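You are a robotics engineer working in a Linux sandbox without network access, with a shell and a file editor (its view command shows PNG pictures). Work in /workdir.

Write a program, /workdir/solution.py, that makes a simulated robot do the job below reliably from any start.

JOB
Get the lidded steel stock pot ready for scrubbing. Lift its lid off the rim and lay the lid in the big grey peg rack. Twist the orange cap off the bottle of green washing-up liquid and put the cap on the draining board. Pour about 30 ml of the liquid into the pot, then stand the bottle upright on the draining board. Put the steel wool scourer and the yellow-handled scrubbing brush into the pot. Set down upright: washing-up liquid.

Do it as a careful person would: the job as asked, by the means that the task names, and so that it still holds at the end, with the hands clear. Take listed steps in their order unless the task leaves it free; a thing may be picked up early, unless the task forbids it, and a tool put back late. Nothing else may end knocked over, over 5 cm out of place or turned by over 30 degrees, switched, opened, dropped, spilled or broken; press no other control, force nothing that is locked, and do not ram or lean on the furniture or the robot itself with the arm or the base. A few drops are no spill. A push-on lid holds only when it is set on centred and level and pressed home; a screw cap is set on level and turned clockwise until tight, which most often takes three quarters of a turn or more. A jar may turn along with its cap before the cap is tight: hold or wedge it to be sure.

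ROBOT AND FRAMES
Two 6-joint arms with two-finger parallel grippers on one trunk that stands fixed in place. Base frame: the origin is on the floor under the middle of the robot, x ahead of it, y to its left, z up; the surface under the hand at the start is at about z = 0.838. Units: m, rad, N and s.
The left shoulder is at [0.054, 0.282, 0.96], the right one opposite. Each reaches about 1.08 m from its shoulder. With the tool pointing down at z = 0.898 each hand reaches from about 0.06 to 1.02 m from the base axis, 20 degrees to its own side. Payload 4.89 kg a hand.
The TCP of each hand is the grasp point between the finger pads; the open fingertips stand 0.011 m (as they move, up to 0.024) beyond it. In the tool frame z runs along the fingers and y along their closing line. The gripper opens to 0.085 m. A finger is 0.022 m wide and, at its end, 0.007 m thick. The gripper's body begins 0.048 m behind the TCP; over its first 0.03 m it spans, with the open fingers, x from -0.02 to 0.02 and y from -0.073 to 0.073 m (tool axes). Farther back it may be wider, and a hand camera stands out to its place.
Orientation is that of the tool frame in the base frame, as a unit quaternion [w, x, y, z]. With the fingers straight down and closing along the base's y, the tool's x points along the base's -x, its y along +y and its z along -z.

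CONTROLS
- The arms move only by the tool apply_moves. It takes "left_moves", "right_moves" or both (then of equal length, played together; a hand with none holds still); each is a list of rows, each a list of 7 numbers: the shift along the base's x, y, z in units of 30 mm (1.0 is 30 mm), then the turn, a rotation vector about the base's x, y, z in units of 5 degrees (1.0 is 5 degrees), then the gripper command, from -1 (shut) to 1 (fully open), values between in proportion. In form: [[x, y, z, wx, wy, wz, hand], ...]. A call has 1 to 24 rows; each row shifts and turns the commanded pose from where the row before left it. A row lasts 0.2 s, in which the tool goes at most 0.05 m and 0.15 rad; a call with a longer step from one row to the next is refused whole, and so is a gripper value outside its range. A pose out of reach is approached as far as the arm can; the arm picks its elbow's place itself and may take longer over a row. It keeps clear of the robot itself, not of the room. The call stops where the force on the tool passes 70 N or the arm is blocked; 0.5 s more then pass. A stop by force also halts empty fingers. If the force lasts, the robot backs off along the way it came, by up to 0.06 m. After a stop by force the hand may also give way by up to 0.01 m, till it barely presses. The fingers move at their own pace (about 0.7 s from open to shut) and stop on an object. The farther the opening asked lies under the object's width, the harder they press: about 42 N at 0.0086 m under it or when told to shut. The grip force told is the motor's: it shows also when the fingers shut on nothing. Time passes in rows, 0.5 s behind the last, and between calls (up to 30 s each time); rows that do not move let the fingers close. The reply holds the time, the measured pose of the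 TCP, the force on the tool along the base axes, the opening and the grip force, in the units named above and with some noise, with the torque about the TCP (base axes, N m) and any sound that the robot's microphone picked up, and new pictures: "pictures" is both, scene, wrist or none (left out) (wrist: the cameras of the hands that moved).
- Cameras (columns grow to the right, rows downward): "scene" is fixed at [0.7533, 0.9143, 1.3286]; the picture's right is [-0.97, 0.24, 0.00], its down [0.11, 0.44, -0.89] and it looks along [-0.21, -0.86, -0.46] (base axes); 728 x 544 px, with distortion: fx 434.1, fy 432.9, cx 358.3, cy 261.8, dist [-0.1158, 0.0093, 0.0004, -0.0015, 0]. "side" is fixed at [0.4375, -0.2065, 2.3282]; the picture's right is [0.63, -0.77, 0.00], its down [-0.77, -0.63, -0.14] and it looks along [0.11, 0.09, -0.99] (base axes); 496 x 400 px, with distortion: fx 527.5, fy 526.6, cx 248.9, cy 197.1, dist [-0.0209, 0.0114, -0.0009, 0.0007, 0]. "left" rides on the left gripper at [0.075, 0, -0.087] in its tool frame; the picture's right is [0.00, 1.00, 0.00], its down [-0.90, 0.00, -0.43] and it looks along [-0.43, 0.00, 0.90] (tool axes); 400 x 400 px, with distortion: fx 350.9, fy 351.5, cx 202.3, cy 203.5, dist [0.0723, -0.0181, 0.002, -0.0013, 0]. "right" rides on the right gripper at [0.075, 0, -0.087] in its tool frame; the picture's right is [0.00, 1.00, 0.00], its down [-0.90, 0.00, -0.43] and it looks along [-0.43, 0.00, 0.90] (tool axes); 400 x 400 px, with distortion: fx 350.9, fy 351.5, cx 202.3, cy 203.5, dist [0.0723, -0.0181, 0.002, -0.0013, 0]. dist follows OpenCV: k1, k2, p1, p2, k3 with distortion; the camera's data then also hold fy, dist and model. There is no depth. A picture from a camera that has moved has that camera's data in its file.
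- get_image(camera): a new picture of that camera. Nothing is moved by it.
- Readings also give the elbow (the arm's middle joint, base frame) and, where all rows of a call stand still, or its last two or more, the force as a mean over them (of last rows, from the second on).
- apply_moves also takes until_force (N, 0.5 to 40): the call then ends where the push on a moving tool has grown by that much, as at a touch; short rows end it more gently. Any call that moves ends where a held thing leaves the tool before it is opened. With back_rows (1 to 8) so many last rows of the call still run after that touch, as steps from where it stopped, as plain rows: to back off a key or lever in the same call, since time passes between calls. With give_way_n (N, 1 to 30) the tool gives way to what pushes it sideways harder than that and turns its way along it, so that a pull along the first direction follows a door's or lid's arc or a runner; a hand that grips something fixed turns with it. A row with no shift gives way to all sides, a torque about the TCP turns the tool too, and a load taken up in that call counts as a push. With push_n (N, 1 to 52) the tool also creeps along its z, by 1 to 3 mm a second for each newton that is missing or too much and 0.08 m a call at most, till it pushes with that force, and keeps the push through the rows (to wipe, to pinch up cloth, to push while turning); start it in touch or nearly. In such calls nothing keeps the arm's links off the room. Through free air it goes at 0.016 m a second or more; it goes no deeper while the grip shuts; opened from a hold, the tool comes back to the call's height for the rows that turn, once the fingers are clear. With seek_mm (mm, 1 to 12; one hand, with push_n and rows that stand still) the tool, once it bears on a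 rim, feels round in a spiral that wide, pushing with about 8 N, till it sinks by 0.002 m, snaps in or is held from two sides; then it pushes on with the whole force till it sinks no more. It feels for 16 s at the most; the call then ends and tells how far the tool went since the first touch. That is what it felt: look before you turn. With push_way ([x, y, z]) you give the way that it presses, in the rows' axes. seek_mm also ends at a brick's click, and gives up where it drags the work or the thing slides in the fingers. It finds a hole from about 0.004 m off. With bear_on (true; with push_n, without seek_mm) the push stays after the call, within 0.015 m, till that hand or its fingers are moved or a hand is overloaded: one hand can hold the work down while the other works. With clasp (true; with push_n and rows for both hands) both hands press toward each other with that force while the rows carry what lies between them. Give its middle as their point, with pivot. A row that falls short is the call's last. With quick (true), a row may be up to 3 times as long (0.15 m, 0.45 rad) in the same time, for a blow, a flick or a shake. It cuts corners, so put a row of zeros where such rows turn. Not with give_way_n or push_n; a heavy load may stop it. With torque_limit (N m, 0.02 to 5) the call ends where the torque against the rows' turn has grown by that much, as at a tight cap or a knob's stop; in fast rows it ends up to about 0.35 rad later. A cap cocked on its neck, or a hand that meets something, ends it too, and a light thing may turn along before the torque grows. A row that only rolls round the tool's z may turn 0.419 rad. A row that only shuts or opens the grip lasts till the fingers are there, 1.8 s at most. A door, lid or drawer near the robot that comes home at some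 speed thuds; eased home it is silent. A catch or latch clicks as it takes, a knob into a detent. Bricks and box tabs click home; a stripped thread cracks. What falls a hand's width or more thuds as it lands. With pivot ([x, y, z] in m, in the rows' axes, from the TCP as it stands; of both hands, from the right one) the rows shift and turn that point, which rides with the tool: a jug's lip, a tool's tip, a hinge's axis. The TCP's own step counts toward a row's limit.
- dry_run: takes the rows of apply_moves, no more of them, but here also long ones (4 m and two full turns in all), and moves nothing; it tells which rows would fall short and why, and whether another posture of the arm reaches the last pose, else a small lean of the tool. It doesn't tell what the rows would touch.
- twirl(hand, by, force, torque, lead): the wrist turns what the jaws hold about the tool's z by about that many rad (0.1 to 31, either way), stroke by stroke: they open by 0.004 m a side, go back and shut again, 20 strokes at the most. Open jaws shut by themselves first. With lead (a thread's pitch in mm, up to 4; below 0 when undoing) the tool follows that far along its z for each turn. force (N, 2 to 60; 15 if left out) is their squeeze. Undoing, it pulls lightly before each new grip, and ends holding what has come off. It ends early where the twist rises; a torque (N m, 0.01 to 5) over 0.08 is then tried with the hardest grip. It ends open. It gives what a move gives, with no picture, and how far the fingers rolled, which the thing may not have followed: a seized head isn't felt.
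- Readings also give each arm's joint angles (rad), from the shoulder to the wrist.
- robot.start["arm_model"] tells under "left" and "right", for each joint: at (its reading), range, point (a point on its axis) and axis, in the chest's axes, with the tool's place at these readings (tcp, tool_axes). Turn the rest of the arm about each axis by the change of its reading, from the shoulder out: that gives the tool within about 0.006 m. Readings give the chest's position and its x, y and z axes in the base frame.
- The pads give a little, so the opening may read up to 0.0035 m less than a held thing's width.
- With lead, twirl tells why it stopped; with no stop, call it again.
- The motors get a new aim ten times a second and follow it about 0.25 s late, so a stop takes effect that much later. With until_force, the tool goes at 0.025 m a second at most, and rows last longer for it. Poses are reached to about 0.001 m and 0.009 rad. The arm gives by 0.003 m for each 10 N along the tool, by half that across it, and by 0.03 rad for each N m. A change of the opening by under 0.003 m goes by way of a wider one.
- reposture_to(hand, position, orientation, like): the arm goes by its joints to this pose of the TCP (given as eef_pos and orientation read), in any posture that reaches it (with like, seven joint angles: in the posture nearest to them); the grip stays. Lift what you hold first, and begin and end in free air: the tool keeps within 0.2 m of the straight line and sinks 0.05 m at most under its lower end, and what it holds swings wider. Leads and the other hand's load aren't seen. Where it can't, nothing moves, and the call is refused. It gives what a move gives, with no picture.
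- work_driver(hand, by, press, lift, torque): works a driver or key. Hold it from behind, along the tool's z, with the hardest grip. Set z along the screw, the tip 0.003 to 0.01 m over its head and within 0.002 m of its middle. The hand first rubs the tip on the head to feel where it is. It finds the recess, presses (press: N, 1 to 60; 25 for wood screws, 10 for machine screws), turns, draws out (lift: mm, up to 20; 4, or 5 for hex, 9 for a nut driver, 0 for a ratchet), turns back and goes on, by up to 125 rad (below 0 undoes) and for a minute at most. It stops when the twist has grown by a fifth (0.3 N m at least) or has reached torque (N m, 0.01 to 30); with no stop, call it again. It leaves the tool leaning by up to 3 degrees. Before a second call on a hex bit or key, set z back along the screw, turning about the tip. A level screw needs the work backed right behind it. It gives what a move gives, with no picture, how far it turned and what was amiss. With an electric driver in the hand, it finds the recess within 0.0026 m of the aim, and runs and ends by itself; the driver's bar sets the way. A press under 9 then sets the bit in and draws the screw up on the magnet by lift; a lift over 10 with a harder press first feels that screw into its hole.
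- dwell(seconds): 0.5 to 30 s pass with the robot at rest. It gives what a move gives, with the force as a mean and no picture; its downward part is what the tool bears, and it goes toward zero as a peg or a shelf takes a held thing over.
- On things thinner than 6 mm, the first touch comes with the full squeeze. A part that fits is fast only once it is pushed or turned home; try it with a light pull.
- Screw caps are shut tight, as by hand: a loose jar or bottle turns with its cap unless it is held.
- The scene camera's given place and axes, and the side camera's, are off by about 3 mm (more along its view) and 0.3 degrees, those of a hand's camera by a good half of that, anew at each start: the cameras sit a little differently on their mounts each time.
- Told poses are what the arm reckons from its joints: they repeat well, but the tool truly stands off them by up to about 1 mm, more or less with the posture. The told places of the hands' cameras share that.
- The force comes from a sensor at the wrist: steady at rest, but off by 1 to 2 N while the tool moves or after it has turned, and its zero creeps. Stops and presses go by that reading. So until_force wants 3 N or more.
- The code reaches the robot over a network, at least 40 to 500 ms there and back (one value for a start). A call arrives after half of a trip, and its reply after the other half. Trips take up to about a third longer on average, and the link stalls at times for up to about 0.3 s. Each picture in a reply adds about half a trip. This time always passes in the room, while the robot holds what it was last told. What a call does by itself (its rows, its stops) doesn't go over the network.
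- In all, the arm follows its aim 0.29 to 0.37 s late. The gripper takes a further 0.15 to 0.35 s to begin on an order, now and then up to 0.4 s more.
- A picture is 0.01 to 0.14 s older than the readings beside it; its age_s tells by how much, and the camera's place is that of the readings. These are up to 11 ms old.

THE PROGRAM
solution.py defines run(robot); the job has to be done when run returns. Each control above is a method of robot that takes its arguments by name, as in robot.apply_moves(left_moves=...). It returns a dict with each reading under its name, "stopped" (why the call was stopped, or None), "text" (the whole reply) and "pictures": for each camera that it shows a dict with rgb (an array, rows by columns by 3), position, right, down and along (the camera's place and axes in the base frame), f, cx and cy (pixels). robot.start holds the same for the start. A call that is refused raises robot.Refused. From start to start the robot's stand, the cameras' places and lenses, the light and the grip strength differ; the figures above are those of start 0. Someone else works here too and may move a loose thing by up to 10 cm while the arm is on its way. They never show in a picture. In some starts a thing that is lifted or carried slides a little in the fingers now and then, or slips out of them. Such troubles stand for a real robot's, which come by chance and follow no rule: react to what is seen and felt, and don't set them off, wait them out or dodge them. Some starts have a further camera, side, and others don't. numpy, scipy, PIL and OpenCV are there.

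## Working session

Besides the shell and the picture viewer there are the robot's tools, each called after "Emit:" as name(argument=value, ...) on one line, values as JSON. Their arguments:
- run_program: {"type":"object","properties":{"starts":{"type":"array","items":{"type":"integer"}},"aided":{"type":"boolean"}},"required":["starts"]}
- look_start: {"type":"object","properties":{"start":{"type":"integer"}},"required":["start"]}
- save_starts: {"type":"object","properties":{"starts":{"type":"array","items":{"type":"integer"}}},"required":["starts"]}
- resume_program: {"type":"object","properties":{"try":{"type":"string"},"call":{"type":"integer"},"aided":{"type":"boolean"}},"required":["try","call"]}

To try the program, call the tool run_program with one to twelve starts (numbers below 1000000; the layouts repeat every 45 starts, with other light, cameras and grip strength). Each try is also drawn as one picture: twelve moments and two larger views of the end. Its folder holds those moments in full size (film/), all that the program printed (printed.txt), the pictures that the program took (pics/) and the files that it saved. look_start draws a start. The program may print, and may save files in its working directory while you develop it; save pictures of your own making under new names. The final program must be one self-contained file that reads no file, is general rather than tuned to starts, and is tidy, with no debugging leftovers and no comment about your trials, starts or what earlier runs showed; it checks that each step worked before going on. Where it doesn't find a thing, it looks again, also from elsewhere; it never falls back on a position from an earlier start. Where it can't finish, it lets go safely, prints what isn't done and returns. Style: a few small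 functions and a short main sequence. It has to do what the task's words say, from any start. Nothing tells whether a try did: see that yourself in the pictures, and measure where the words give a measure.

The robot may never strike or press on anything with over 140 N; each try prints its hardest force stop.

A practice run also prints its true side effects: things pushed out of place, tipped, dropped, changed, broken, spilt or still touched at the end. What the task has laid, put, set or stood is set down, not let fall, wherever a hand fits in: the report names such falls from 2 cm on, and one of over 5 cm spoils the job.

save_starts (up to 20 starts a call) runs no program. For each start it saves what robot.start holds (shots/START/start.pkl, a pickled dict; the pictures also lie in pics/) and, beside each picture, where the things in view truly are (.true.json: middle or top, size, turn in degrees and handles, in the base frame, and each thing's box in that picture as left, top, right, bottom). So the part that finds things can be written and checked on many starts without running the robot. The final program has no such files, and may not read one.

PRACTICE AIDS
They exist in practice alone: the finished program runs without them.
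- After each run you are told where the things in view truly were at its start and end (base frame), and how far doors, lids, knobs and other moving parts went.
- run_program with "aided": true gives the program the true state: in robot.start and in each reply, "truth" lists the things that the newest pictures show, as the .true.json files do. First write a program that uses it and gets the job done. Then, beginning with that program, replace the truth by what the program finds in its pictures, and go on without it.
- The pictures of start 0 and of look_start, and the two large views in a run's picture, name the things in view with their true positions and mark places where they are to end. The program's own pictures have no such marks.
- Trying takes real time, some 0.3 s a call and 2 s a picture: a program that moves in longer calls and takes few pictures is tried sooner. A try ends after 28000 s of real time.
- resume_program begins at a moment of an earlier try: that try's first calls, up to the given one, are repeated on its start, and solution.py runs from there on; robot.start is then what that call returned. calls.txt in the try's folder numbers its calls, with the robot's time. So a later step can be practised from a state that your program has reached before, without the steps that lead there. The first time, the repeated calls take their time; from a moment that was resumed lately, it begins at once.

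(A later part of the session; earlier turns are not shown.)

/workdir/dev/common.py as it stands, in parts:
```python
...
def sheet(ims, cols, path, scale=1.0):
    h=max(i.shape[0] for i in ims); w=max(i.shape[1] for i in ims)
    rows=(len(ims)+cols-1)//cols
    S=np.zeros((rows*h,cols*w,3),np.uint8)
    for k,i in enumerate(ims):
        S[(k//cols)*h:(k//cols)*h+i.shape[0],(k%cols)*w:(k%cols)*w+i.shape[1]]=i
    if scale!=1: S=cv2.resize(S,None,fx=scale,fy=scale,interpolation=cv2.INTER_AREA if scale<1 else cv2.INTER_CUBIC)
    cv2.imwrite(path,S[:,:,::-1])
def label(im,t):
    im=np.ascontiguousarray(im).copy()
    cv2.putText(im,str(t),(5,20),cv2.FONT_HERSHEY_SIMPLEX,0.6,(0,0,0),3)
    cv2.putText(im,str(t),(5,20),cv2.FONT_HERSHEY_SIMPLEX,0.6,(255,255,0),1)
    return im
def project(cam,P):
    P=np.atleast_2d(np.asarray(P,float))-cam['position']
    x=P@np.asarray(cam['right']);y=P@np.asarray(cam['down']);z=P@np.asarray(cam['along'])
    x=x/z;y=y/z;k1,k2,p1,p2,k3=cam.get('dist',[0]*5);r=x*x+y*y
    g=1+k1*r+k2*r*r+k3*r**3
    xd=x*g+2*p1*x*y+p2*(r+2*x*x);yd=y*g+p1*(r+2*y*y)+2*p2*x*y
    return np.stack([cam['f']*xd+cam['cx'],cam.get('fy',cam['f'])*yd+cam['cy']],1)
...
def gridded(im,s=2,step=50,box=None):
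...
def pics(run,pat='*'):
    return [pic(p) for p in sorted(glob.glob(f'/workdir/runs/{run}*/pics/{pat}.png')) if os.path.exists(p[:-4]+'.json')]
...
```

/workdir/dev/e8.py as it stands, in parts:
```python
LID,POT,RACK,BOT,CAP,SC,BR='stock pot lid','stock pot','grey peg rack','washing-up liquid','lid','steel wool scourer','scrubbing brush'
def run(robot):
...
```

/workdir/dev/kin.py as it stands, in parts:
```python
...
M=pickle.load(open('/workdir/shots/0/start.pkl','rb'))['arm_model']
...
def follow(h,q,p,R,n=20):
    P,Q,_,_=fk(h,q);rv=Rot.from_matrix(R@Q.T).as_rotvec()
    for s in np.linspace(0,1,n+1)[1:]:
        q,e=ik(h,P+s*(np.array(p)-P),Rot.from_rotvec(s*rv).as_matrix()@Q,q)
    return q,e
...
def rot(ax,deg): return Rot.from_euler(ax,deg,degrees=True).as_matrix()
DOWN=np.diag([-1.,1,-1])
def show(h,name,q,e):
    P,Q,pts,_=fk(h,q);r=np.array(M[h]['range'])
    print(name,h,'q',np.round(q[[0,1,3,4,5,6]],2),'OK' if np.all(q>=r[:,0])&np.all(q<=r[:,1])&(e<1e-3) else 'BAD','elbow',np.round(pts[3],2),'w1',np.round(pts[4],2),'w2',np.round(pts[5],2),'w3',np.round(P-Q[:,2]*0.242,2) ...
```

```bash
cd /workdir/runs; for s in 3 5 6; do echo "--- $s"; grep -n -B4 -A3 -m1 "hardest press" 010_start$s/printed.txt | cut -c1-330; done; echo; echo "--- 2"; sed -n '/===== twirl/,/===== scourer/p' 010_start2/printed.txt | cut -c1-260 | sed 's/ M \[[^]]*\]//' | grep -v '^left\|^right\|^chest'
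```

```text
--- 3
82-195.4  right [0.5095, 0.0412, 1.08] F [-0.1, 0.0, -1.2] M [0.0, 0.01, -0.03] gap 0.0216 55.3  
83-   MOVED scrubbing brush [0.504, -0.211, 1.105] -90.0 1 -> [0.51, 0.03, 1.045] -111.0 1
84-198.1  right [0.5298, 0.0438, 0.9452] F [0.1, 0.4, -0.2] M [0.02, 0.13, -0.08] gap 0.0216 55.3  
85-   MOVED scrubbing brush [0.51, 0.03, 1.045] -111.0 1 -> [0.53, 0.033, 0.909] -111.0 1
86:201.5  right [0.5302, 0.0488, 0.921] F [-0.1, -2.1, -3.5] M [0.05, -0.22, 0.18] gap 0.0212 55.2 stopped in row 2 (right hand): the arm was blocked (forearm on something outside); the commanded pose is now the measured one the right forearm leant on something, up to 79 N | hardest press of base, trunk or arm so far: 78 N | sto
87-203.5 grip right [0.5304, 0.0488, 0.9207] F [-0.6, -0.4, -0.7] M [0.0, -0.13, 0.07] gap 0.0452 0.1  the right forearm leant on something, up to 32 N | hardest press of base, trunk or arm so far: 78 N | stops so far: 1
88-205.4  right [0.4652, 0.0723, 0.961] F [-0.2, 0.1, -0.9] M [-0.05, -0.12, -0.01] gap 0.0452 0.1  hardest press of base, trunk or arm so far: 78 N | stops so far: 1
89-   MOVED scrubbing brush [0.53, 0.033, 0.909] -111.0 1 -> [0.53, 0.039, 0.882] -110.0 0
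--- 5
81-178.2  right [0.51, 0.0906, 1.0803] F [-0.4, -0.7, -1.3] M [0.07, -0.05, 0.09] gap 0.0216 51.9  
82-   MOVED scrubbing brush [0.505, -0.159, 1.104] -90.0 0 -> [0.512, 0.08, 1.044] -110.0 1
83-180.5  right [0.5299, 0.0946, 0.945] F [-0.8, -0.1, -1.3] M [0.03, -0.06, 0.05] gap 0.0216 51.2  
84-   MOVED scrubbing brush [0.512, 0.08, 1.044] -110.0 1 -> [0.532, 0.084, 0.909] -110.0 0
85:183.7  right [0.5306, 0.0955, 0.9182] F [-0.1, 0.7, -0.7] M [-0.02, 0.04, -0.06] gap 0.0216 51.6 stopped in row 2 (right hand): the force on the tool changed by as much as was asked; the commanded pose now lies on the row's line, as far along as the tool got the right forearm leant on something, up to 44 N | hardest press of 
86-185.6 grip right [0.5306, 0.0945, 0.9183] F [-0.2, 0.4, 0.3] M [0.0, 0.03, -0.03] gap 0.0452 0.0  hardest press of base, trunk or arm so far: 43 N
87-187.4  right [0.4651, 0.1182, 0.9587] F [0.2, -0.2, -0.5] M [0.0, -0.03, 0.01] gap 0.0452 0.0  hardest press of base, trunk or arm so far: 43 N
88-   MOVED scrubbing brush [0.532, 0.084, 0.909] -110.0 0 -> [0.531, 0.084, 0.882] -110.0 0
--- 6
81-152.0  right [0.5096, 0.0398, 1.0801] F [-1.2, -1.0, -1.7] M [0.04, -0.15, 0.16] gap 0.0216 38.0  
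82-   MOVED scrubbing brush [0.505, -0.21, 1.104] -90.0 0 -> [0.511, 0.029, 1.045] -110.0 0
83-153.7  right [0.5298, 0.0447, 0.9451] F [-1.0, -0.4, -0.7] M [0.04, -0.02, 0.11] gap 0.0216 38.8  
84-   MOVED scrubbing brush [0.511, 0.029, 1.045] -110.0 0 -> [0.531, 0.034, 0.909] -110.0 0
85:156.2  right [0.5294, 0.0499, 0.92] F [0.0, -1.4, -4.3] M [0.0, -0.24, 0.09] gap 0.0216 39.0 stopped in row 2 (right hand): the arm was blocked (forearm on something outside); the commanded pose is now the measured one the right forearm leant on something, up to 79 N | hardest press of base, trunk or arm so far: 78 N | stops 
86-157.7 grip right [0.5294, 0.0499, 0.9203] F [0.5, 0.1, -0.3] M [-0.01, -0.02, -0.05] gap 0.0451 0.0  the right forearm leant on something, up to 35 N | hardest press of base, trunk or arm so far: 78 N | stops so far: 1
87-159.2  right [0.4639, 0.0727, 0.9599] F [1.1, 1.2, -0.9] M [-0.12, -0.05, -0.18] gap 0.0451 0.0  hardest press of base, trunk or arm so far: 78 N | stops so far: 1
88-   MOVED scrubbing brush [0.531, 0.034, 0.909] -110.0 0 -> [0.529, 0.04, 0.882] -109.0 0

--- 2
===== twirl real 124
93.3 twirl right [0.6297, 0.0598, 1.0866] F [3.9, 2.1, -3.1] gap 0.0323 53.1 it has come off its thread and is still held fingers rolled: -6.283 | strokes: 3
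93.3  left [0.6299, 0.0663, 0.9219] F [0.2, 0.1, -0.2] gap 0.0531 52.9 it has come off its thread and is still held fingers rolled: -6.283 | strokes: 3
   MOVED lid [0.63, 0.06, 1.071] -90.0 0 -> [0.63, 0.06, 1.079] -90.0 0
[0.52, 0.6, 0.0, 0.925, 1.531, 1.574, -2.621] [1.    0.    0.006]
===== cap real 179
95.5  right [0.6295, 0.0597, 1.1269] F [3.9, 2.4, -3.2] gap 0.0323 52.6  
   MOVED lid [0.63, 0.06, 1.079] -90.0 0 -> [0.63, 0.06, 1.12] -90.0 0
99.0  right [0.56, 0.0599, 1.1307] F [3.1, 1.8, -2.1] gap 0.0323 53.0  
   MOVED lid [0.63, 0.06, 1.12] -90.0 0 -> [0.56, 0.06, 1.123] 180.0 0
103.5  right [0.4441, 0.0695, 0.8895] F [0.5, 0.1, 0.2] gap 0.0323 52.6  
   MOVED lid [0.56, 0.06, 1.123] 180.0 0 -> [0.444, 0.069, 0.882] 90.0 0
106.0  right [0.4444, 0.0697, 0.8633] F [-0.5, -0.7, 1.0] gap 0.0323 52.7 stopped in row 2 (right hand): the force on the tool changed by as much as was asked; the commanded pose now lies on the row's line, as far along as the tool got 
107.6 grip right [0.4444, 0.0697, 0.8634] F [-0.5, -0.6, 0.3] gap 0.0499 0.0  
109.2  right [0.4446, 0.0698, 0.9936] F [-0.9, -0.1, -0.5] gap 0.0499 0.2  
   MOVED lid [0.444, 0.069, 0.882] 90.0 0 -> [0.445, 0.07, 0.853] 90.0 0
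111.4 grip right [0.4446, 0.0698, 0.9934] F [-0.3, -0.2, -0.4] gap 0.0848 0.1  
114.2  right [0.4391, 0.0594, 1.0208] F [0.8, 0.1, 0.3] gap 0.0848 0.1  
===== lift bottle real 232
115.9  left [0.6298, 0.0662, 0.9515] F [0.1, 0.1, -5.3] gap 0.0531 52.0  
   MOVED washing-up liquid [0.63, 0.06, 0.96] -90.0 0 -> [0.63, 0.06, 0.99] -90.0 0
118.2  left [0.6294, 0.2662, 0.9719] F [0.1, -0.4, -5.0] gap 0.0531 51.8  
   MOVED washing-up liquid [0.63, 0.06, 0.99] -90.0 0 -> [0.63, 0.26, 1.01] -90.0 0
120.5  left [0.6299, 0.0665, 0.9369] F [0.0, 0.4, -4.8] gap 0.0531 51.8  
   MOVED washing-up liquid [0.63, 0.26, 1.01] -90.0 0 -> [0.63, 0.06, 0.975] -90.0 0
122.5  left [0.6311, 0.0664, 0.9221] F [-0.1, -0.3, -3.5] gap 0.0531 51.5 stopped in row 1 (left hand): the force on the tool changed by as much as was asked; the commanded pose now lies on the row's line, as far along as the tool got 
124.3 grip left [0.6311, 0.0664, 0.9221] F [0.0, -0.9, 0.0] gap 0.0851 0.0  
   MOVED washing-up liquid [0.63, 0.06, 0.975] -90.0 0 -> [0.631, 0.06, 0.96] -90.0 0
126.4  left [0.6294, 0.2109, 1.0004] F [0.0, -1.0, -0.2] gap 0.0851 0.0  
===== brush real 257
133.4  left [0.6019, 0.3701, 0.9998] F [-4.7, 3.0, -1.6] gap 0.0851 0.0  
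138.3  right [0.5005, -0.3098, 1.1695] F [-0.5, 0.0, -0.2] gap 0.0848 0.1  
140.4 grip right [0.5006, -0.31, 1.1694] F [-0.3, 0.2, 0.0] gap 0.0448 0.1  
145.8  right [0.6523, -0.3562, 1.0631] F [-1.6, -1.8, 2.9] gap 0.0448 0.0  
147.3  right [0.7079, -0.3574, 1.0296] F [-1.4, -2.0, 3.0] gap 0.0448 0.1  
148.7  right [0.7257, -0.3566, 1.0197] F [-1.5, -1.9, 2.8] gap 0.0448 0.1  
150.9  right [0.7556, -0.3573, 1.0032] F [-0.2, -0.1, 0.0] gap 0.0448 0.0  
153.0 grip right [0.7554, -0.3574, 1.0032] F [-0.5, 0.4, 1.2] gap 0.0216 52.8  
154.4  right [0.7438, -0.3574, 1.0144] F [0.4, 0.0, -1.6] gap 0.0216 53.0  
156.1  right [0.6959, -0.357, 1.0321] F [0.2, 0.2, -1.4] gap 0.0216 52.5  
   MOVED scrubbing brush [0.76, -0.367, 0.967] -90.0 0 -> [0.7, -0.366, 0.996] -90.0 1
158.0  right [0.5998, -0.3301, 1.1201] F [0.3, -0.4, -1.6] gap 0.0216 52.6  
   MOVED scrubbing brush [0.7, -0.366, 0.996] -90.0 1 -> [0.604, -0.339, 1.084] -90.0 1
160.3  right [0.5003, -0.1502, 1.14] F [0.6, -0.3, -1.4] gap 0.0216 53.0  
   MOVED scrubbing brush [0.604, -0.339, 1.084] -90.0 1 -> [0.505, -0.159, 1.105] -90.0 0
162.8  right [0.5096, 0.0905, 1.0806] F [0.1, -0.3, -1.0] gap 0.0176 53.5  
   MOVED scrubbing brush [0.505, -0.159, 1.105] -90.0 0 -> [0.501, 0.084, 1.046] -110.0 22
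164.7  right [0.5302, 0.095, 0.9444] F [-0.2, -0.3, -1.1] gap 0.0176 52.6  
   MOVED scrubbing brush [0.501, 0.084, 1.046] -110.0 22 -> [0.521, 0.089, 0.91] -110.0 22
166.9  right [0.5305, 0.0946, 0.9236] F [0.0, 0.6, 0.7] gap 0.0176 52.2 stopped in row 2 (right hand): the force on the tool changed by as much as was asked; the commanded pose now lies on the row's line, as far along as the tool got 
168.5 grip right [0.5305, 0.0945, 0.9235] F [0.0, -0.2, -0.5] gap 0.0456 0.9  
170.2  right [0.4652, 0.1182, 0.9635] F [0.3, -0.1, -1.7] gap 0.0456 0.7  
   MOVED scrubbing brush [0.521, 0.089, 0.91] -110.0 22 -> [0.455, 0.113, 0.915] -111.0 17
   MOVED lid [0.445, 0.07, 0.853] 90.0 0 -> [0.416, 0.083, 0.853] 93.0 0
171.9  right [0.4653, 0.1183, 1.0635] F [-0.2, -0.2, -1.5] gap 0.0456 0.8  
174.8  right [0.3997, -0.199, 1.2007] F [-1.3, 0.7, -1.3] gap 0.0456 0.0  heard: thud, thud
===== scourer real 341
```

```bash
cd /workdir/runs; for s in 1 2 3 4 5 6; do echo "--- $s"; grep -h "MOVED\|=====\|LOST\|heard" 010_start$s/printed.txt | sed 's/.*MOVED //; s/\[[^]]*\] [-0-9.]* [0-9]* -> //; s/stock pot lid/PL/; s/washing-up liquid/BOT/; s/steel wool scourer/SC/; s/scrubbing brush/BR/; s/===== //; s/, / /g; s/0\././g' | tr '\n' ';' | cut -c1-1500; echo; done; cd ../dev; python3 -c "
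from kin import *
S=rot('z',-90)@DOWN;G=rot('y',-60)@S;K=rot('z',-20)@G
q=M['right']['at']
for n,p,R in [('a',[.58,-.38,1.12],S),('g',[.756,-.405,1.0],G),('g2',[.66,-.405,1.0],G),('E',[.445,-.17,1.0],G),('E',[.445,-.07,1.0],G),('K',[.53,.045,.92],K)]:
    q,e=follow('right',q,p,R);show('right',n,q,e)
q=M['left']['at']
for n,p,R in [('a',[.5,-.15,1.19],DOWN),('l',[.54,-.22,1.02],DOWN),('l',[.62,-.205,1.02],DOWN),('l',[.62,-.205,1.06],DOWN),('l',[.64,-.205,1.02],DOWN),('l',[.67,-.205,1.02],DOWN)]:
    q,e=follow('left',q,p,R);show('left',n,q,e)
print(np.array(M['left']['range']).round(2).tolist())
"
```

```text
--- 1
lid real 10;PL [.596 .412 .797] -9.0 3;PL [.596 .413 .921] -9.0 3;PL [.532 .401 1.16] -9.0 3;PL [.502 -.047 1.158] -91.0 9;PL [.541 -.116 .987] -9.0 9;PL [.54 -.117 .97] -9.0 7;PL [.541 -.119 .955] -9.0 0;bottle real 77;twirl real 129;lid [.629 .11 1.079] -91.0 0;cap real 186;lid [.629 .11 1.119] -91.0 0;lid [.56 .109 1.122] 18.0 0;lid [.446 .12 .881] 9.0 0;lid [.446 .12 .853] 89.0 0;lift bottle real 238;BOT [.629 .11 .968] -91.0 0;BOT [.629 .31 .989] -91.0 0;BOT [.63 .112 .96] -91.0 0;brush real 267;BR [.699 -.316 .997] -9.0 0;BR [.604 -.289 1.084] -9.0 1;BR [.505 -.109 1.104] -9.0 1;BR [.51 .13 1.043] -11.0 4;BR [.531 .135 .908] -11.0 4;BR [.531 .135 .882] -111.0 0;scourer real 358;SC [.799 .124 .953] .0 0;SC [.78 .299 .959] .0 8;SC [.62 .4 .909] .0 8;SC [.619 .4 .788] .0 8;SC [.619 .385 .668] -1.0 4;SC [.619 .369 .599] .0 4;SC [.618 .369 .573] -1.0 3;brush2 real 439;BR [.531 .135 .932] -111.0 0;BR [.526 .311 .969] -11.0 1;BR [.614 .44 .938] .0 1;BR [.624 .441 .828] 1.0 4;BR [.626 .448 .638] 1.0 4;BR [.623 .45 .603] .0 3;end real 507;

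--- 2
lid real 11;PL [.595 .363 .798] -9.0 3;PL [.596 .362 .922] -9.0 3;PL [.531 .35 1.161] -89.0 3;PL [.501 -.098 1.161] -9.0 6;PL [.542 -.167 .99] -9.0 6;PL [.541 -.168 .964] -89.0 5;PL [.541 -.168 .955] -89.0 0;bottle real 74;twirl real 124;lid [.63 .06 1.079] -9.0 0;cap real 179;lid [.63 .06 1.12] -9.0 0;lid [.56 .06 1.123] 18.0 0;lid [.444 .069 .882] 9.0 0;lid [.445 .07 .853] 9.0 0;lift bottle real 232;BOT [.63 .06 .99] -9.0 0;BOT [.63 .26 1.01] -9.0 0;BOT [.63 .06 .975] -9.0 0;BOT [.631 .06 .96] -9.0 0;brush real 257;BR [.7 -.366 .996] -9.0 1;BR [.604 -.339 1.084] -9.0 1;BR [.505 -.159 1.105] -9.0 0;BR [.501 .084 1.046] -11.0 22;BR [.521 .089 .91] -11.0 22;BR [.455 .113 .915] -111.0 17;lid [.416 .083 .853] 93.0 0;174.8  right [.3997 -.199 1.2007] F [-1.3 .7 -1.3] M [-.14 -.2 -.01] gap .0456 .0  heard: thud thud;scourer real 341;BR [.639 .328 .585] -123.0 104;SC [.8 .073 .953] .0 1;SC [.78 .249 .957] .0 9;SC [.62 .349 .907] .0 9;SC [.62 .35 .787] .0 9;SC [.619 .333 .666] -1.0 3;SC [.627 .323 .632] -3.0 16;BR [.638 .328 .585] -123.0 102;SC [.658 .309 .617] 9.0 36;BR [.639 .328 .585] -123.0 104;brush2 real 410;end real 414;

--- 3
lid real 12;PL [.595 .313 .798] -9.0 3;PL [.596 .313 .921] -9.0 3;PL [.532 .302 1.16] -9.0 5;PL [.501 -.146 1.159] -9.0 9;PL [.543 -.216 .988] -9.0 9;PL [.542 -.217 .969] -9.0 6;PL [.541 -.219 .955] -9.0 0;bottle real 82;twirl real 134;lid [.63 .011 1.08] -9.0 0;cap real 200;lid [.63 .011 1.119] -9.0 0;lid [.56 .011 1.123] -18.0 0;lid [.444 .02 .884] 9.0 0;lid [.444 .02 .853] 9.0 0;lift bottle real 257;BOT [.63 .01 .99] -9.0 0;BOT [.63 .21 1.01] -9.0 0;BOT [.63 .009 .975] -9.0 0;BOT [.63 .009 .96] -9.0 0;brush real 289;BR [.699 -.417 .998] -91.0 1;BR [.604 -.39 1.085] -9.0 1;BR [.504 -.211 1.105] -9.0 1;BR [.51 .03 1.045] -111.0 1;BR [.53 .033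 .909] -111.0 1;BR [.53 .039 .882] -11.0 0;scourer real 390;SC [.799 .024 .953] -1.0 2;SC [.779 .2 .957] -1.0 11;SC [.619 .3 .907] -1.0 11;SC [.619 .3 .787] -1.0 11;SC [.618 .283 .665] -2.0 4;SC [.617 .27 .596] -2.0 4;SC [.617 .268 .573] -2.0 3;brush2 real 468;BR [.53 .039 .931] -11.0 0;BR [.528 .211 .969] -11.0 0;BR [.614 .341 .938] .0 0;BR [.623 .343 .828] .0 4;BR [.627 .349 .638] .0 4;BR [.627 .35 .603] .0 3;end real 534;

--- 4
lid real 9;PL [.596 .413 .798] -9.0 3;PL [.596 .413 .921] -9.0 4;PL [.532 .401 1.161] -9.0 4;PL [.503 -.049 1.16] -9.0 4;PL [.542 -.118 .99] -9.0 4;PL [.541 -.119 .96] -9.0 2;PL [.542 -.12 .955] -9.0 0;bottle real 71;twirl real 120;lid [.63 .11 1.079] -9.0 0;cap real 179;lid [.63 .11 1.119] -9.0 0;lid [.559 .11 1.123] -18.0 1;lid [.445 .12 .883] 9.0 1;lid [.45 .12 .853] 91.0 0;lift bottle real 232;BOT [.63 .11 .99] -9.0 0;BOT [.63 .31 1.01] -9.0 0;BOT [.63 .11 .975] -9.0 0;BOT [.63 .11 .96] -9.0 0;brush real 260;BR [.7 -.317 .998] -9.0 0;BR [.603 -.29 1.085] -9.0 0;BR [.504 -.11 1.105] -9.0 0;BR [.509 .13 1.045] -11.0 0;BR [.53 .133 .91] -11.0 0;BR [.53 .134 .882] -11.0 0;scourer real 335;SC [.799 .124 .954] .0 0;SC [.779 .3 .959] .0 8;SC [.619 .399 .908] .0 8;SC [.619 .4 .789] .0 8;SC [.619 .386 .668] .0 4;SC [.619 .37 .599] .0 4;SC [.618 .37 .573] .0 3;brush2 real 399;BR [.53 .134 .932] -11.0 0;BR [.526 .311 .968] -11.0 1;BR [.614 .44 .939] .0 0;BR [.623 .442 .828] .0 3;BR [.626 .449 .638] .0 3;BR [.625 .449 .603] -1.0 3;end real 464;

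--- 5
lid real 10;PL [.595 .363 .798] -9.0 3;PL [.595 .362 .921] -9.0 3;PL [.531 .351 1.161] -89.0 3;PL [.502 -.1 1.161] -9.0 3;PL [.542 -.168 .991] -9.0 3;PL [.541 -.169 .956] -9.0 0;bottle real 77;twirl real 126;lid [.629 .06 1.08] -91.0 0;cap real 179;lid [.629 .06 1.12] -96.0 0;lid [.561 .06 1.124] 174.0 0;lid [.445 .07 .884] 84.0 0;lid [.446 .073 .853] 84.0 0;lift bottle real 234;BOT [.629 .06 .99] -9.0 0;BOT [.629 .26 1.01] -9.0 0;BOT [.629 .06 .975] -9.0 0;BOT [.629 .06 .96] -9.0 0;brush real 262;BR [.7 -.366 .996] -9.0 0;BR [.603 -.339 1.085] -9.0 0;BR [.505 -.159 1.104] -9.0 0;BR [.512 .08 1.044] -11.0 1;BR [.532 .084 .909] -11.0 0;BR [.531 .084 .882] -11.0 0;scourer real 344;SC [.8 .073 .952] -1.0 3;SC [.78 .249 .955] .0 12;SC [.62 .349 .906] .0 12;SC [.619 .35 .786] .0 12;SC [.619 .334 .666] -1.0 3;SC [.618 .319 .597] -1.0 4;SC [.619 .319 .573] -1.0 3;brush2 real 418;BR [.531 .085 .931] -11.0 0;BR [.527 .262 .969] -11.0 0;BR [.614 .39 .938] .0 0;BR [.623 .392 .828] .0 4;BR [.626 .399 .638] .0 4;BR [.624 .399 .603] .0 3;end real 489;

--- 6
lid real 10;PL [.595 .312 .798] -9.0 4;PL [.596 .311 .921] -9.0 3;PL [.531 .3 1.161] -9.0 3;PL [.502 -.149 1.162] -9.0 4;PL [.541 -.22 .991] -9.0 4;PL [.541 -.22 .956] -9.0 1;bottle real 73;twirl real 120;lid [.63 .01 1.079] -9.0 0;cap real 174;lid [.629 .01 1.119] -9.0 0;lid [.56 .009 1.123] -18.0 0;lid [.446 .019 .882] 9.0 0;lid [.446 .018 .853] 9.0 0;lift bottle real 224;BOT [.63 .01 .99] -9.0 0;BOT [.63 .21 1.01] -9.0 0;BOT [.63 .01 .975] -9.0 0;BOT [.63 .01 .96] -9.0 0;brush real 250;BR [.7 -.417 .997] -9.0 0;BR [.604 -.389 1.084] -9.0 0;BR [.505 -.21 1.104] -9.0 0;BR [.511 .029 1.045] -11.0 0;BR [.531 .034 .909] -11.0 0;BR [.529 .04 .882] -109.0 0;scourer real 323;SC [.799 .023 .954] .0 0;SC [.781 .199 .958] .0 8;SC [.62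 .299 .908] .0 8;SC [.62 .298 .787] .0 8;SC [.62 .284 .668] .0 4;SC [.619 .269 .598] .0 4;SC [.618 .269 .573] -1.0 3;brush2 real 391;BR [.529 .04 .932] -109.0 0;BR [.528 .211 .968] -109.0 0;BR [.613 .339 .937] .0 0;BR [.624 .341 .829] .0 3;BR [.626 .348 .638] .0 3;BR [.624 .349 .603] .0 3;end real 457;

a right q [-0.18  0.03  1.6   1.63  1.57  1.39] OK elbow [ 0.07 -0.42  1.38] w1 [ 0.46 -0.49  1.36] w2 [ 0.48 -0.36  1.36] w3 [ 0.58 -0.38  1.36] cam [ 0.58 -0.3   1.21]
g right q [-0.25  0.43  2.05  3.52  1.36  1.44] OK elbow [ 0.23 -0.46  1.35] w1 [ 0.47 -0.52  1.04] w2 [ 0.5  -0.39  1.04] w3 [ 0.55 -0.4   1.12] cam [ 0.68 -0.33  1.04]
g2 right q [-0.31  0.26  2.33  3.62  1.3   1.41] OK elbow [ 0.17 -0.45  1.37] w1 [ 0.36 -0.51  1.04] w2 [ 0.4  -0.39  1.04] w3 [ 0.45 -0.4   1.12] cam [ 0.58 -0.33  1.04]
E right q [0.5  0.08 2.57 3.64 2.   1.84] OK elbow [ 0.09 -0.4   1.38] w1 [ 0.25 -0.31  1.04] w2 [ 0.19 -0.2   1.04] w3 [ 0.24 -0.17  1.12] cam [ 0.37 -0.1   1.04]
E right q [0.76 0.23 2.35 3.48 2.21 2.01] OK elbow [ 0.12 -0.35  1.37] w1 [ 0.28 -0.21  1.04] w2 [ 0.19 -0.11  1.04] w3 [ 0.24 -0.07  1.12] cam [0.37 0.01 1.04]
K right q [0.88 0.65 1.82 3.   2.52 2.52] OK elbow [ 0.22 -0.22  1.3 ] w1 [ 0.38 -0.03  0.99] w2 [0.28 0.05 0.99] w3 [0.33 0.12 1.04] cam [0.48 0.14 0.96]
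a left q [0.73 0.58 0.69 1.27 1.57 0.73] OK elbow [0.23 0.26 1.32] w1 [0.51 0.01 1.43] w2 [ 0.43 -0.08  1.43] w3 [ 0.5  -0.15  1.43] cam [ 0.42 -0.15  1.28]
l left q [0.76 0.77 0.8  1.58 1.57 0.76] OK elbow [0.27 0.21 1.26] w1 [ 0.55 -0.06  1.26] w2 [ 0.47 -0.15  1.26] w3 [ 0.54 -0.22  1.26] cam [ 0.46 -0.22  1.11]
l left q [0.68 0.92 0.53 1.45 1.57 0.68] OK elbow [0.32 0.2  1.22] w1 [ 0.62 -0.04  1.26] w2 [ 0.54 -0.14  1.26] w3 [ 0.62 -0.2   1.26] cam [ 0.54 -0.2   1.11]
l left q [0.68 0.97 0.35 1.31 1.57 0.68] OK elbow [0.33 0.19 1.2 ] w1 [ 0.62 -0.04  1.3 ] w2 [ 0.54 -0.14  1.3 ] w3 [ 0.62 -0.2   1.3 ] cam [ 0.54 -0.2   1.15]
l left q [0.66 1.   0.39 1.39 1.57 0.66] OK elbow [0.34 0.19 1.19] w1 [ 0.64 -0.04  1.26] w2 [ 0.56 -0.14  1.26] w3 [ 0.64 -0.2   1.26] cam [ 0.56 -0.2   1.11]
l left q [0.64 1.16 0.07 1.23 1.57 0.64] BAD elbow [0.37 0.18 1.13] w1 [ 0.66 -0.04  1.26] w2 [ 0.59 -0.14  1.26] w3 [ 0.67 -0.2   1.26] cam [ 0.59 -0.2   1.11]
[[-2.97, 2.97], [-1.66, 1.95], [0.0, 0.0], [0.03, 2.86], [-1.15, 4.76], [-2.97, 2.97], [-3.05, 3.05]]
```

```bash
cd /workdir/runs; sed -n '/===== lift bottle/,/===== brush /p' 010_start1/printed.txt | cut -c1-250; for s in 1 2 3 4 5 6; do grep -h "twirl right" 010_start$s/printed.txt | cut -c1-220; done; ls 010_start1/pics | grep png | tr '\n' ' '; cd ../dev; python3 -c "
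from common import *
ps=[p for p in pics('010_start1') if 'scene' not in p['name'] and 'side' not in p['name']]
sheet([label(p['rgb'],p['name']) for p in ps[2:30]],7,'../view/a.png',0.62)
"
```

```text
===== lift bottle real 238
130.2  left [0.6292, 0.1163, 0.9522] F [0.3, -0.7, -5.6] M [-0.06, 0.03, -0.06] gap 0.0541 40.7  
   MOVED washing-up liquid [0.629, 0.11, 0.96] -90.0 0 -> [0.629, 0.11, 0.968] -91.0 0
133.0  left [0.6293, 0.3165, 0.9723] F [0.3, -0.6, -5.4] M [-0.05, -0.02, -0.08] gap 0.0541 40.5  
   MOVED washing-up liquid [0.629, 0.11, 0.968] -91.0 0 -> [0.629, 0.31, 0.989] -91.0 0
135.8  left [0.6308, 0.1187, 0.9443] F [-0.8, 6.2, 15.5] M [-0.02, 0.2, -0.1] gap 0.0541 41.0  
   MOVED washing-up liquid [0.629, 0.31, 0.989] -91.0 0 -> [0.63, 0.112, 0.96] -91.0 0
137.8  left [0.6308, 0.1178, 0.9442] F [0.1, 1.1, -2.0] M [0.02, -0.04, -0.01] gap 0.0541 40.3 stopped in row 1 (left hand): the force on the tool changed by as much as was asked; the commanded pose now lies on the row's line, as far along as the too
139.6 grip left [0.63, 0.1168, 0.9442] F [0.5, 0.4, -0.7] M [-0.1, 0.01, -0.08] gap 0.0851 0.1  
142.2  left [0.6297, 0.2615, 1.0002] F [0.0, -0.4, -0.5] M [-0.04, -0.02, -0.03] gap 0.0851 0.0  
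===== brush real 267
103.5 twirl right [0.6283, 0.1111, 1.0872] F [0.3, 2.4, 0.1] M [-0.25, -0.03, -0.26] gap 0.0324 40.6 it has come off its thread and is still held fingers rolled: -6.283 | strokes: 3
93.3 twirl right [0.6297, 0.0598, 1.0866] F [3.9, 2.1, -3.1] M [-0.27, 0.39, 0.06] gap 0.0323 53.1 it has come off its thread and is still held fingers rolled: -6.283 | strokes: 3
109.0 twirl right [0.6298, 0.0104, 1.0866] F [1.0, -0.1, -1.7] M [0.05, 0.1, 0.0] gap 0.0324 55.9 it has come off its thread and is still held fingers rolled: -6.283 | strokes: 3
88.9 twirl right [0.6305, 0.1101, 1.0859] F [8.1, -2.0, 6.3] M [0.19, 1.12, 0.25] gap 0.0323 44.1 it has come off its thread and is still held fingers rolled: -6.283 | strokes: 3
99.8 twirl right [0.6287, 0.0604, 1.087] F [4.8, 1.0, -1.9] M [-0.21, 0.69, 0.07] gap 0.0325 51.7 it has come off its thread and is still held fingers rolled: -6.283 | strokes: 3
87.8 twirl right [0.6292, 0.0107, 1.0859] F [4.6, -2.3, 4.9] M [0.5, 0.56, -0.18] gap 0.0325 38.0 it has come off its thread and is still held fingers rolled: -6.283 | strokes: 3
000_left.png 000_right.png 000_scene.png 000_side.png 002_right.png 006_left.png 008_left.png 011_left.png 013_left.png 017_left.png 019_left.png 022_scene.png 024_scene.png 026_scene.png 028_scene.png 030_scene.png 032_scene.png 037_left.png 039_left.png 043_left.png 045_left.png 049_scene.png 051_left.png 054_right.png 060_right.png 062_scene.png 064_scene.png 066_right.png 071_right.png 075_right.png 077_right.png 080_right.png 082_right.png 085_right.png 088_left.png 092_left.png 094_right.png 098_right.png 100_right.png 104_right.png 108_right.png 111_right.png 113_right.png 115_right.png 118_right.png 122_right.png 127_left.png 129_left.png 131_left.png 135_left.png 138_left.png 140_scene.png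 142_scene.png 144_scene.png 146_scene.png 148_scene.png 154_left.png 158_left.png 160_left.png 165_left.png 167_scene.png 169_scene.png 171_scene.png 173_scene.png 178_left.png 179_scene.png 
```

View /workdir/view/a.png

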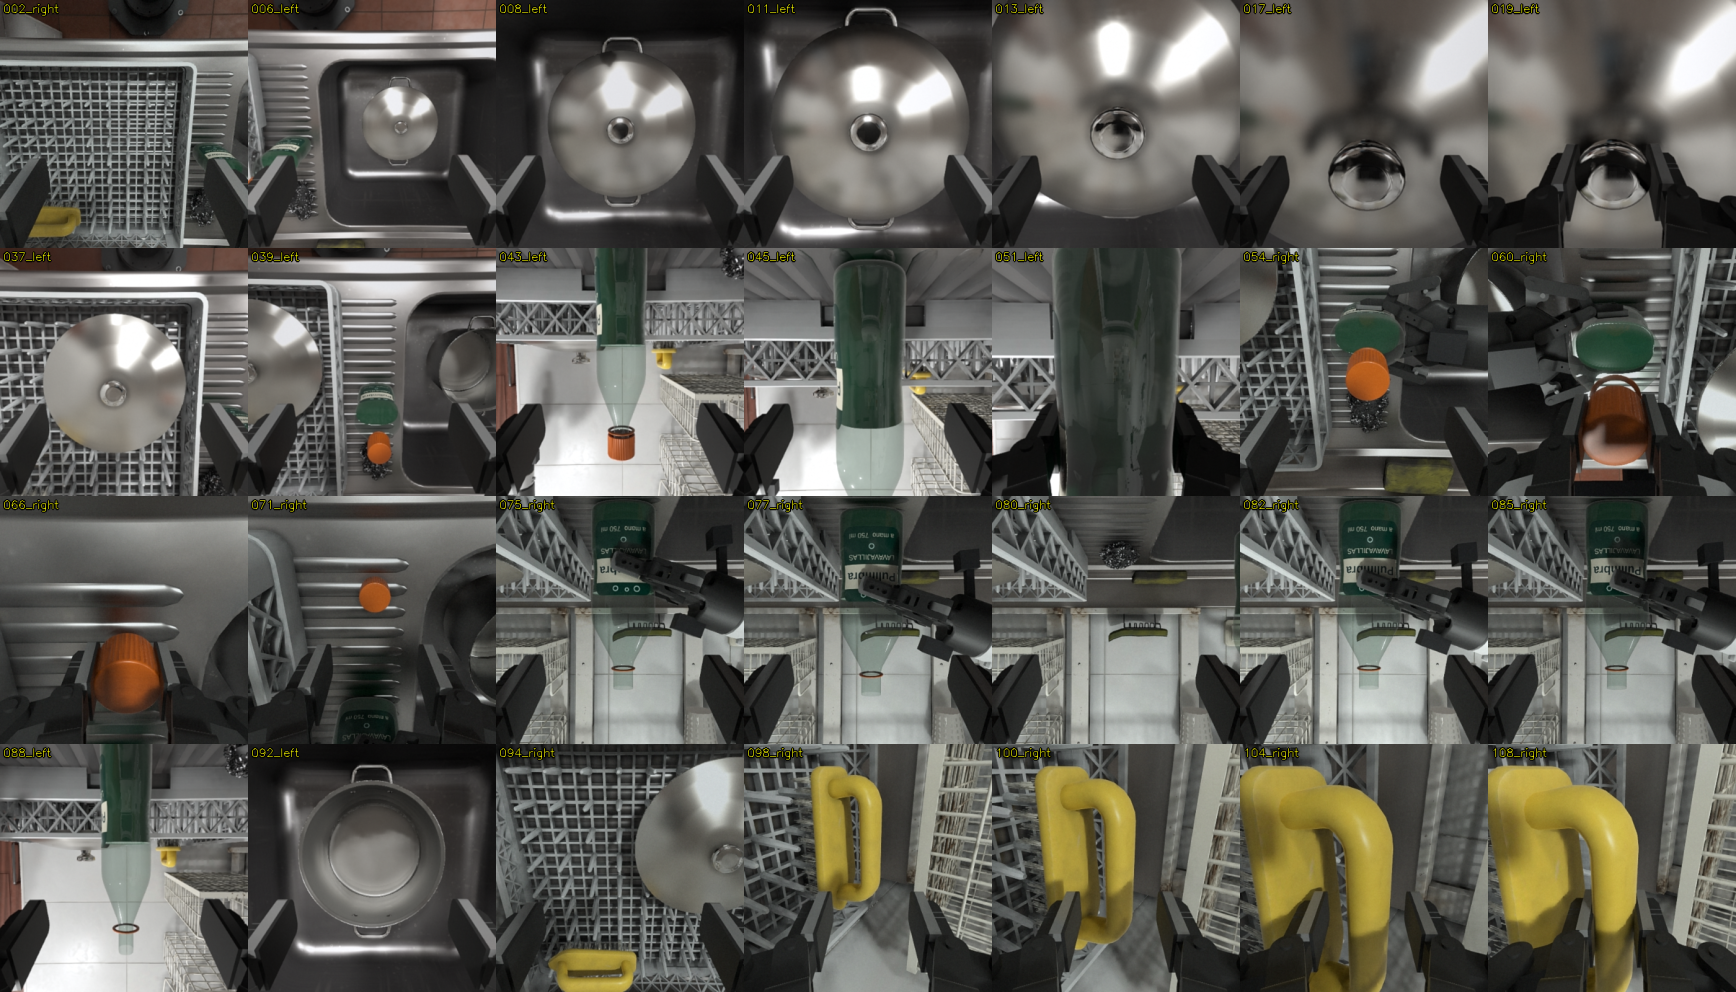

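```bash
cd /workdir/dev; python3 -c "
from common import *
# brush shape by carving with true poses
import re
def yellow(im):
    h,s,v=cv2.split(cv2.cvtColor(cv2.GaussianBlur(im,(0,0),1),cv2.COLOR_RGB2HSV));return (h>=18)&(h<=34)&(s>90)&(v>40)
from kin import rot
V=[]
for s in (1,4):
  P={p['name']:p for p in pics(f'010_start{s}')}
  names=sorted(P)
  for n in names:
    p=P[n];k=int(n[:3])
    if 'right' in n and 93<=k<=105: V.append((p,np.array([.76,-.307,1.0]),-90))
P={p['name']:p for p in pics('002')+pics('008')}
for n in ('007_right','009_right','202_right','205_right'): V.append((P[n],np.array([.76,-.407,1.0]),-90))
for n in ('224_left','228_left','221_right'): V.append((P[n],np.array([.5214,.0414,.915]),-110))
g=np.stack(np.meshgrid(np.arange(-.1,.11,.001),np.arange(-.045,.045,.001),np.arange(-.075,.025,.001),indexing='ij'),-1)
bad=np.zeros(g.shape[:3])
for p,c,yaw in V:
    m=yellow(p['rgb']);dark=cv2.dilate((p['rgb'].max(2)<110).astype(np.uint8),np.ones((9,9)))>0
    dark[:225]=False
    uv=project(p,g.reshape(-1,3)@rot('z',yaw).T+c).round().astype(int)
    ok=(uv>=0).all(1)&(uv<400).all(1)
    b=np.zeros(len(uv));b[ok]=~(m|dark)[uv[ok,1],uv[ok,0]];bad+=b.reshape(bad.shape)
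o=bad<=1
ims=[o.sum(1).T[::-1],o.sum(2).T,o[:,:,60:].sum(2).T,o[90:110].sum(0).T[::-1]]
ims=[gridded(np.dstack([np.clip(i*8+(i>0)*60,0,255).astype(np.uint8)]*3),4,10) for i in ims]
sheet(ims,2,'../view/a.png')
print(len(V))
"
```

```text
14
```

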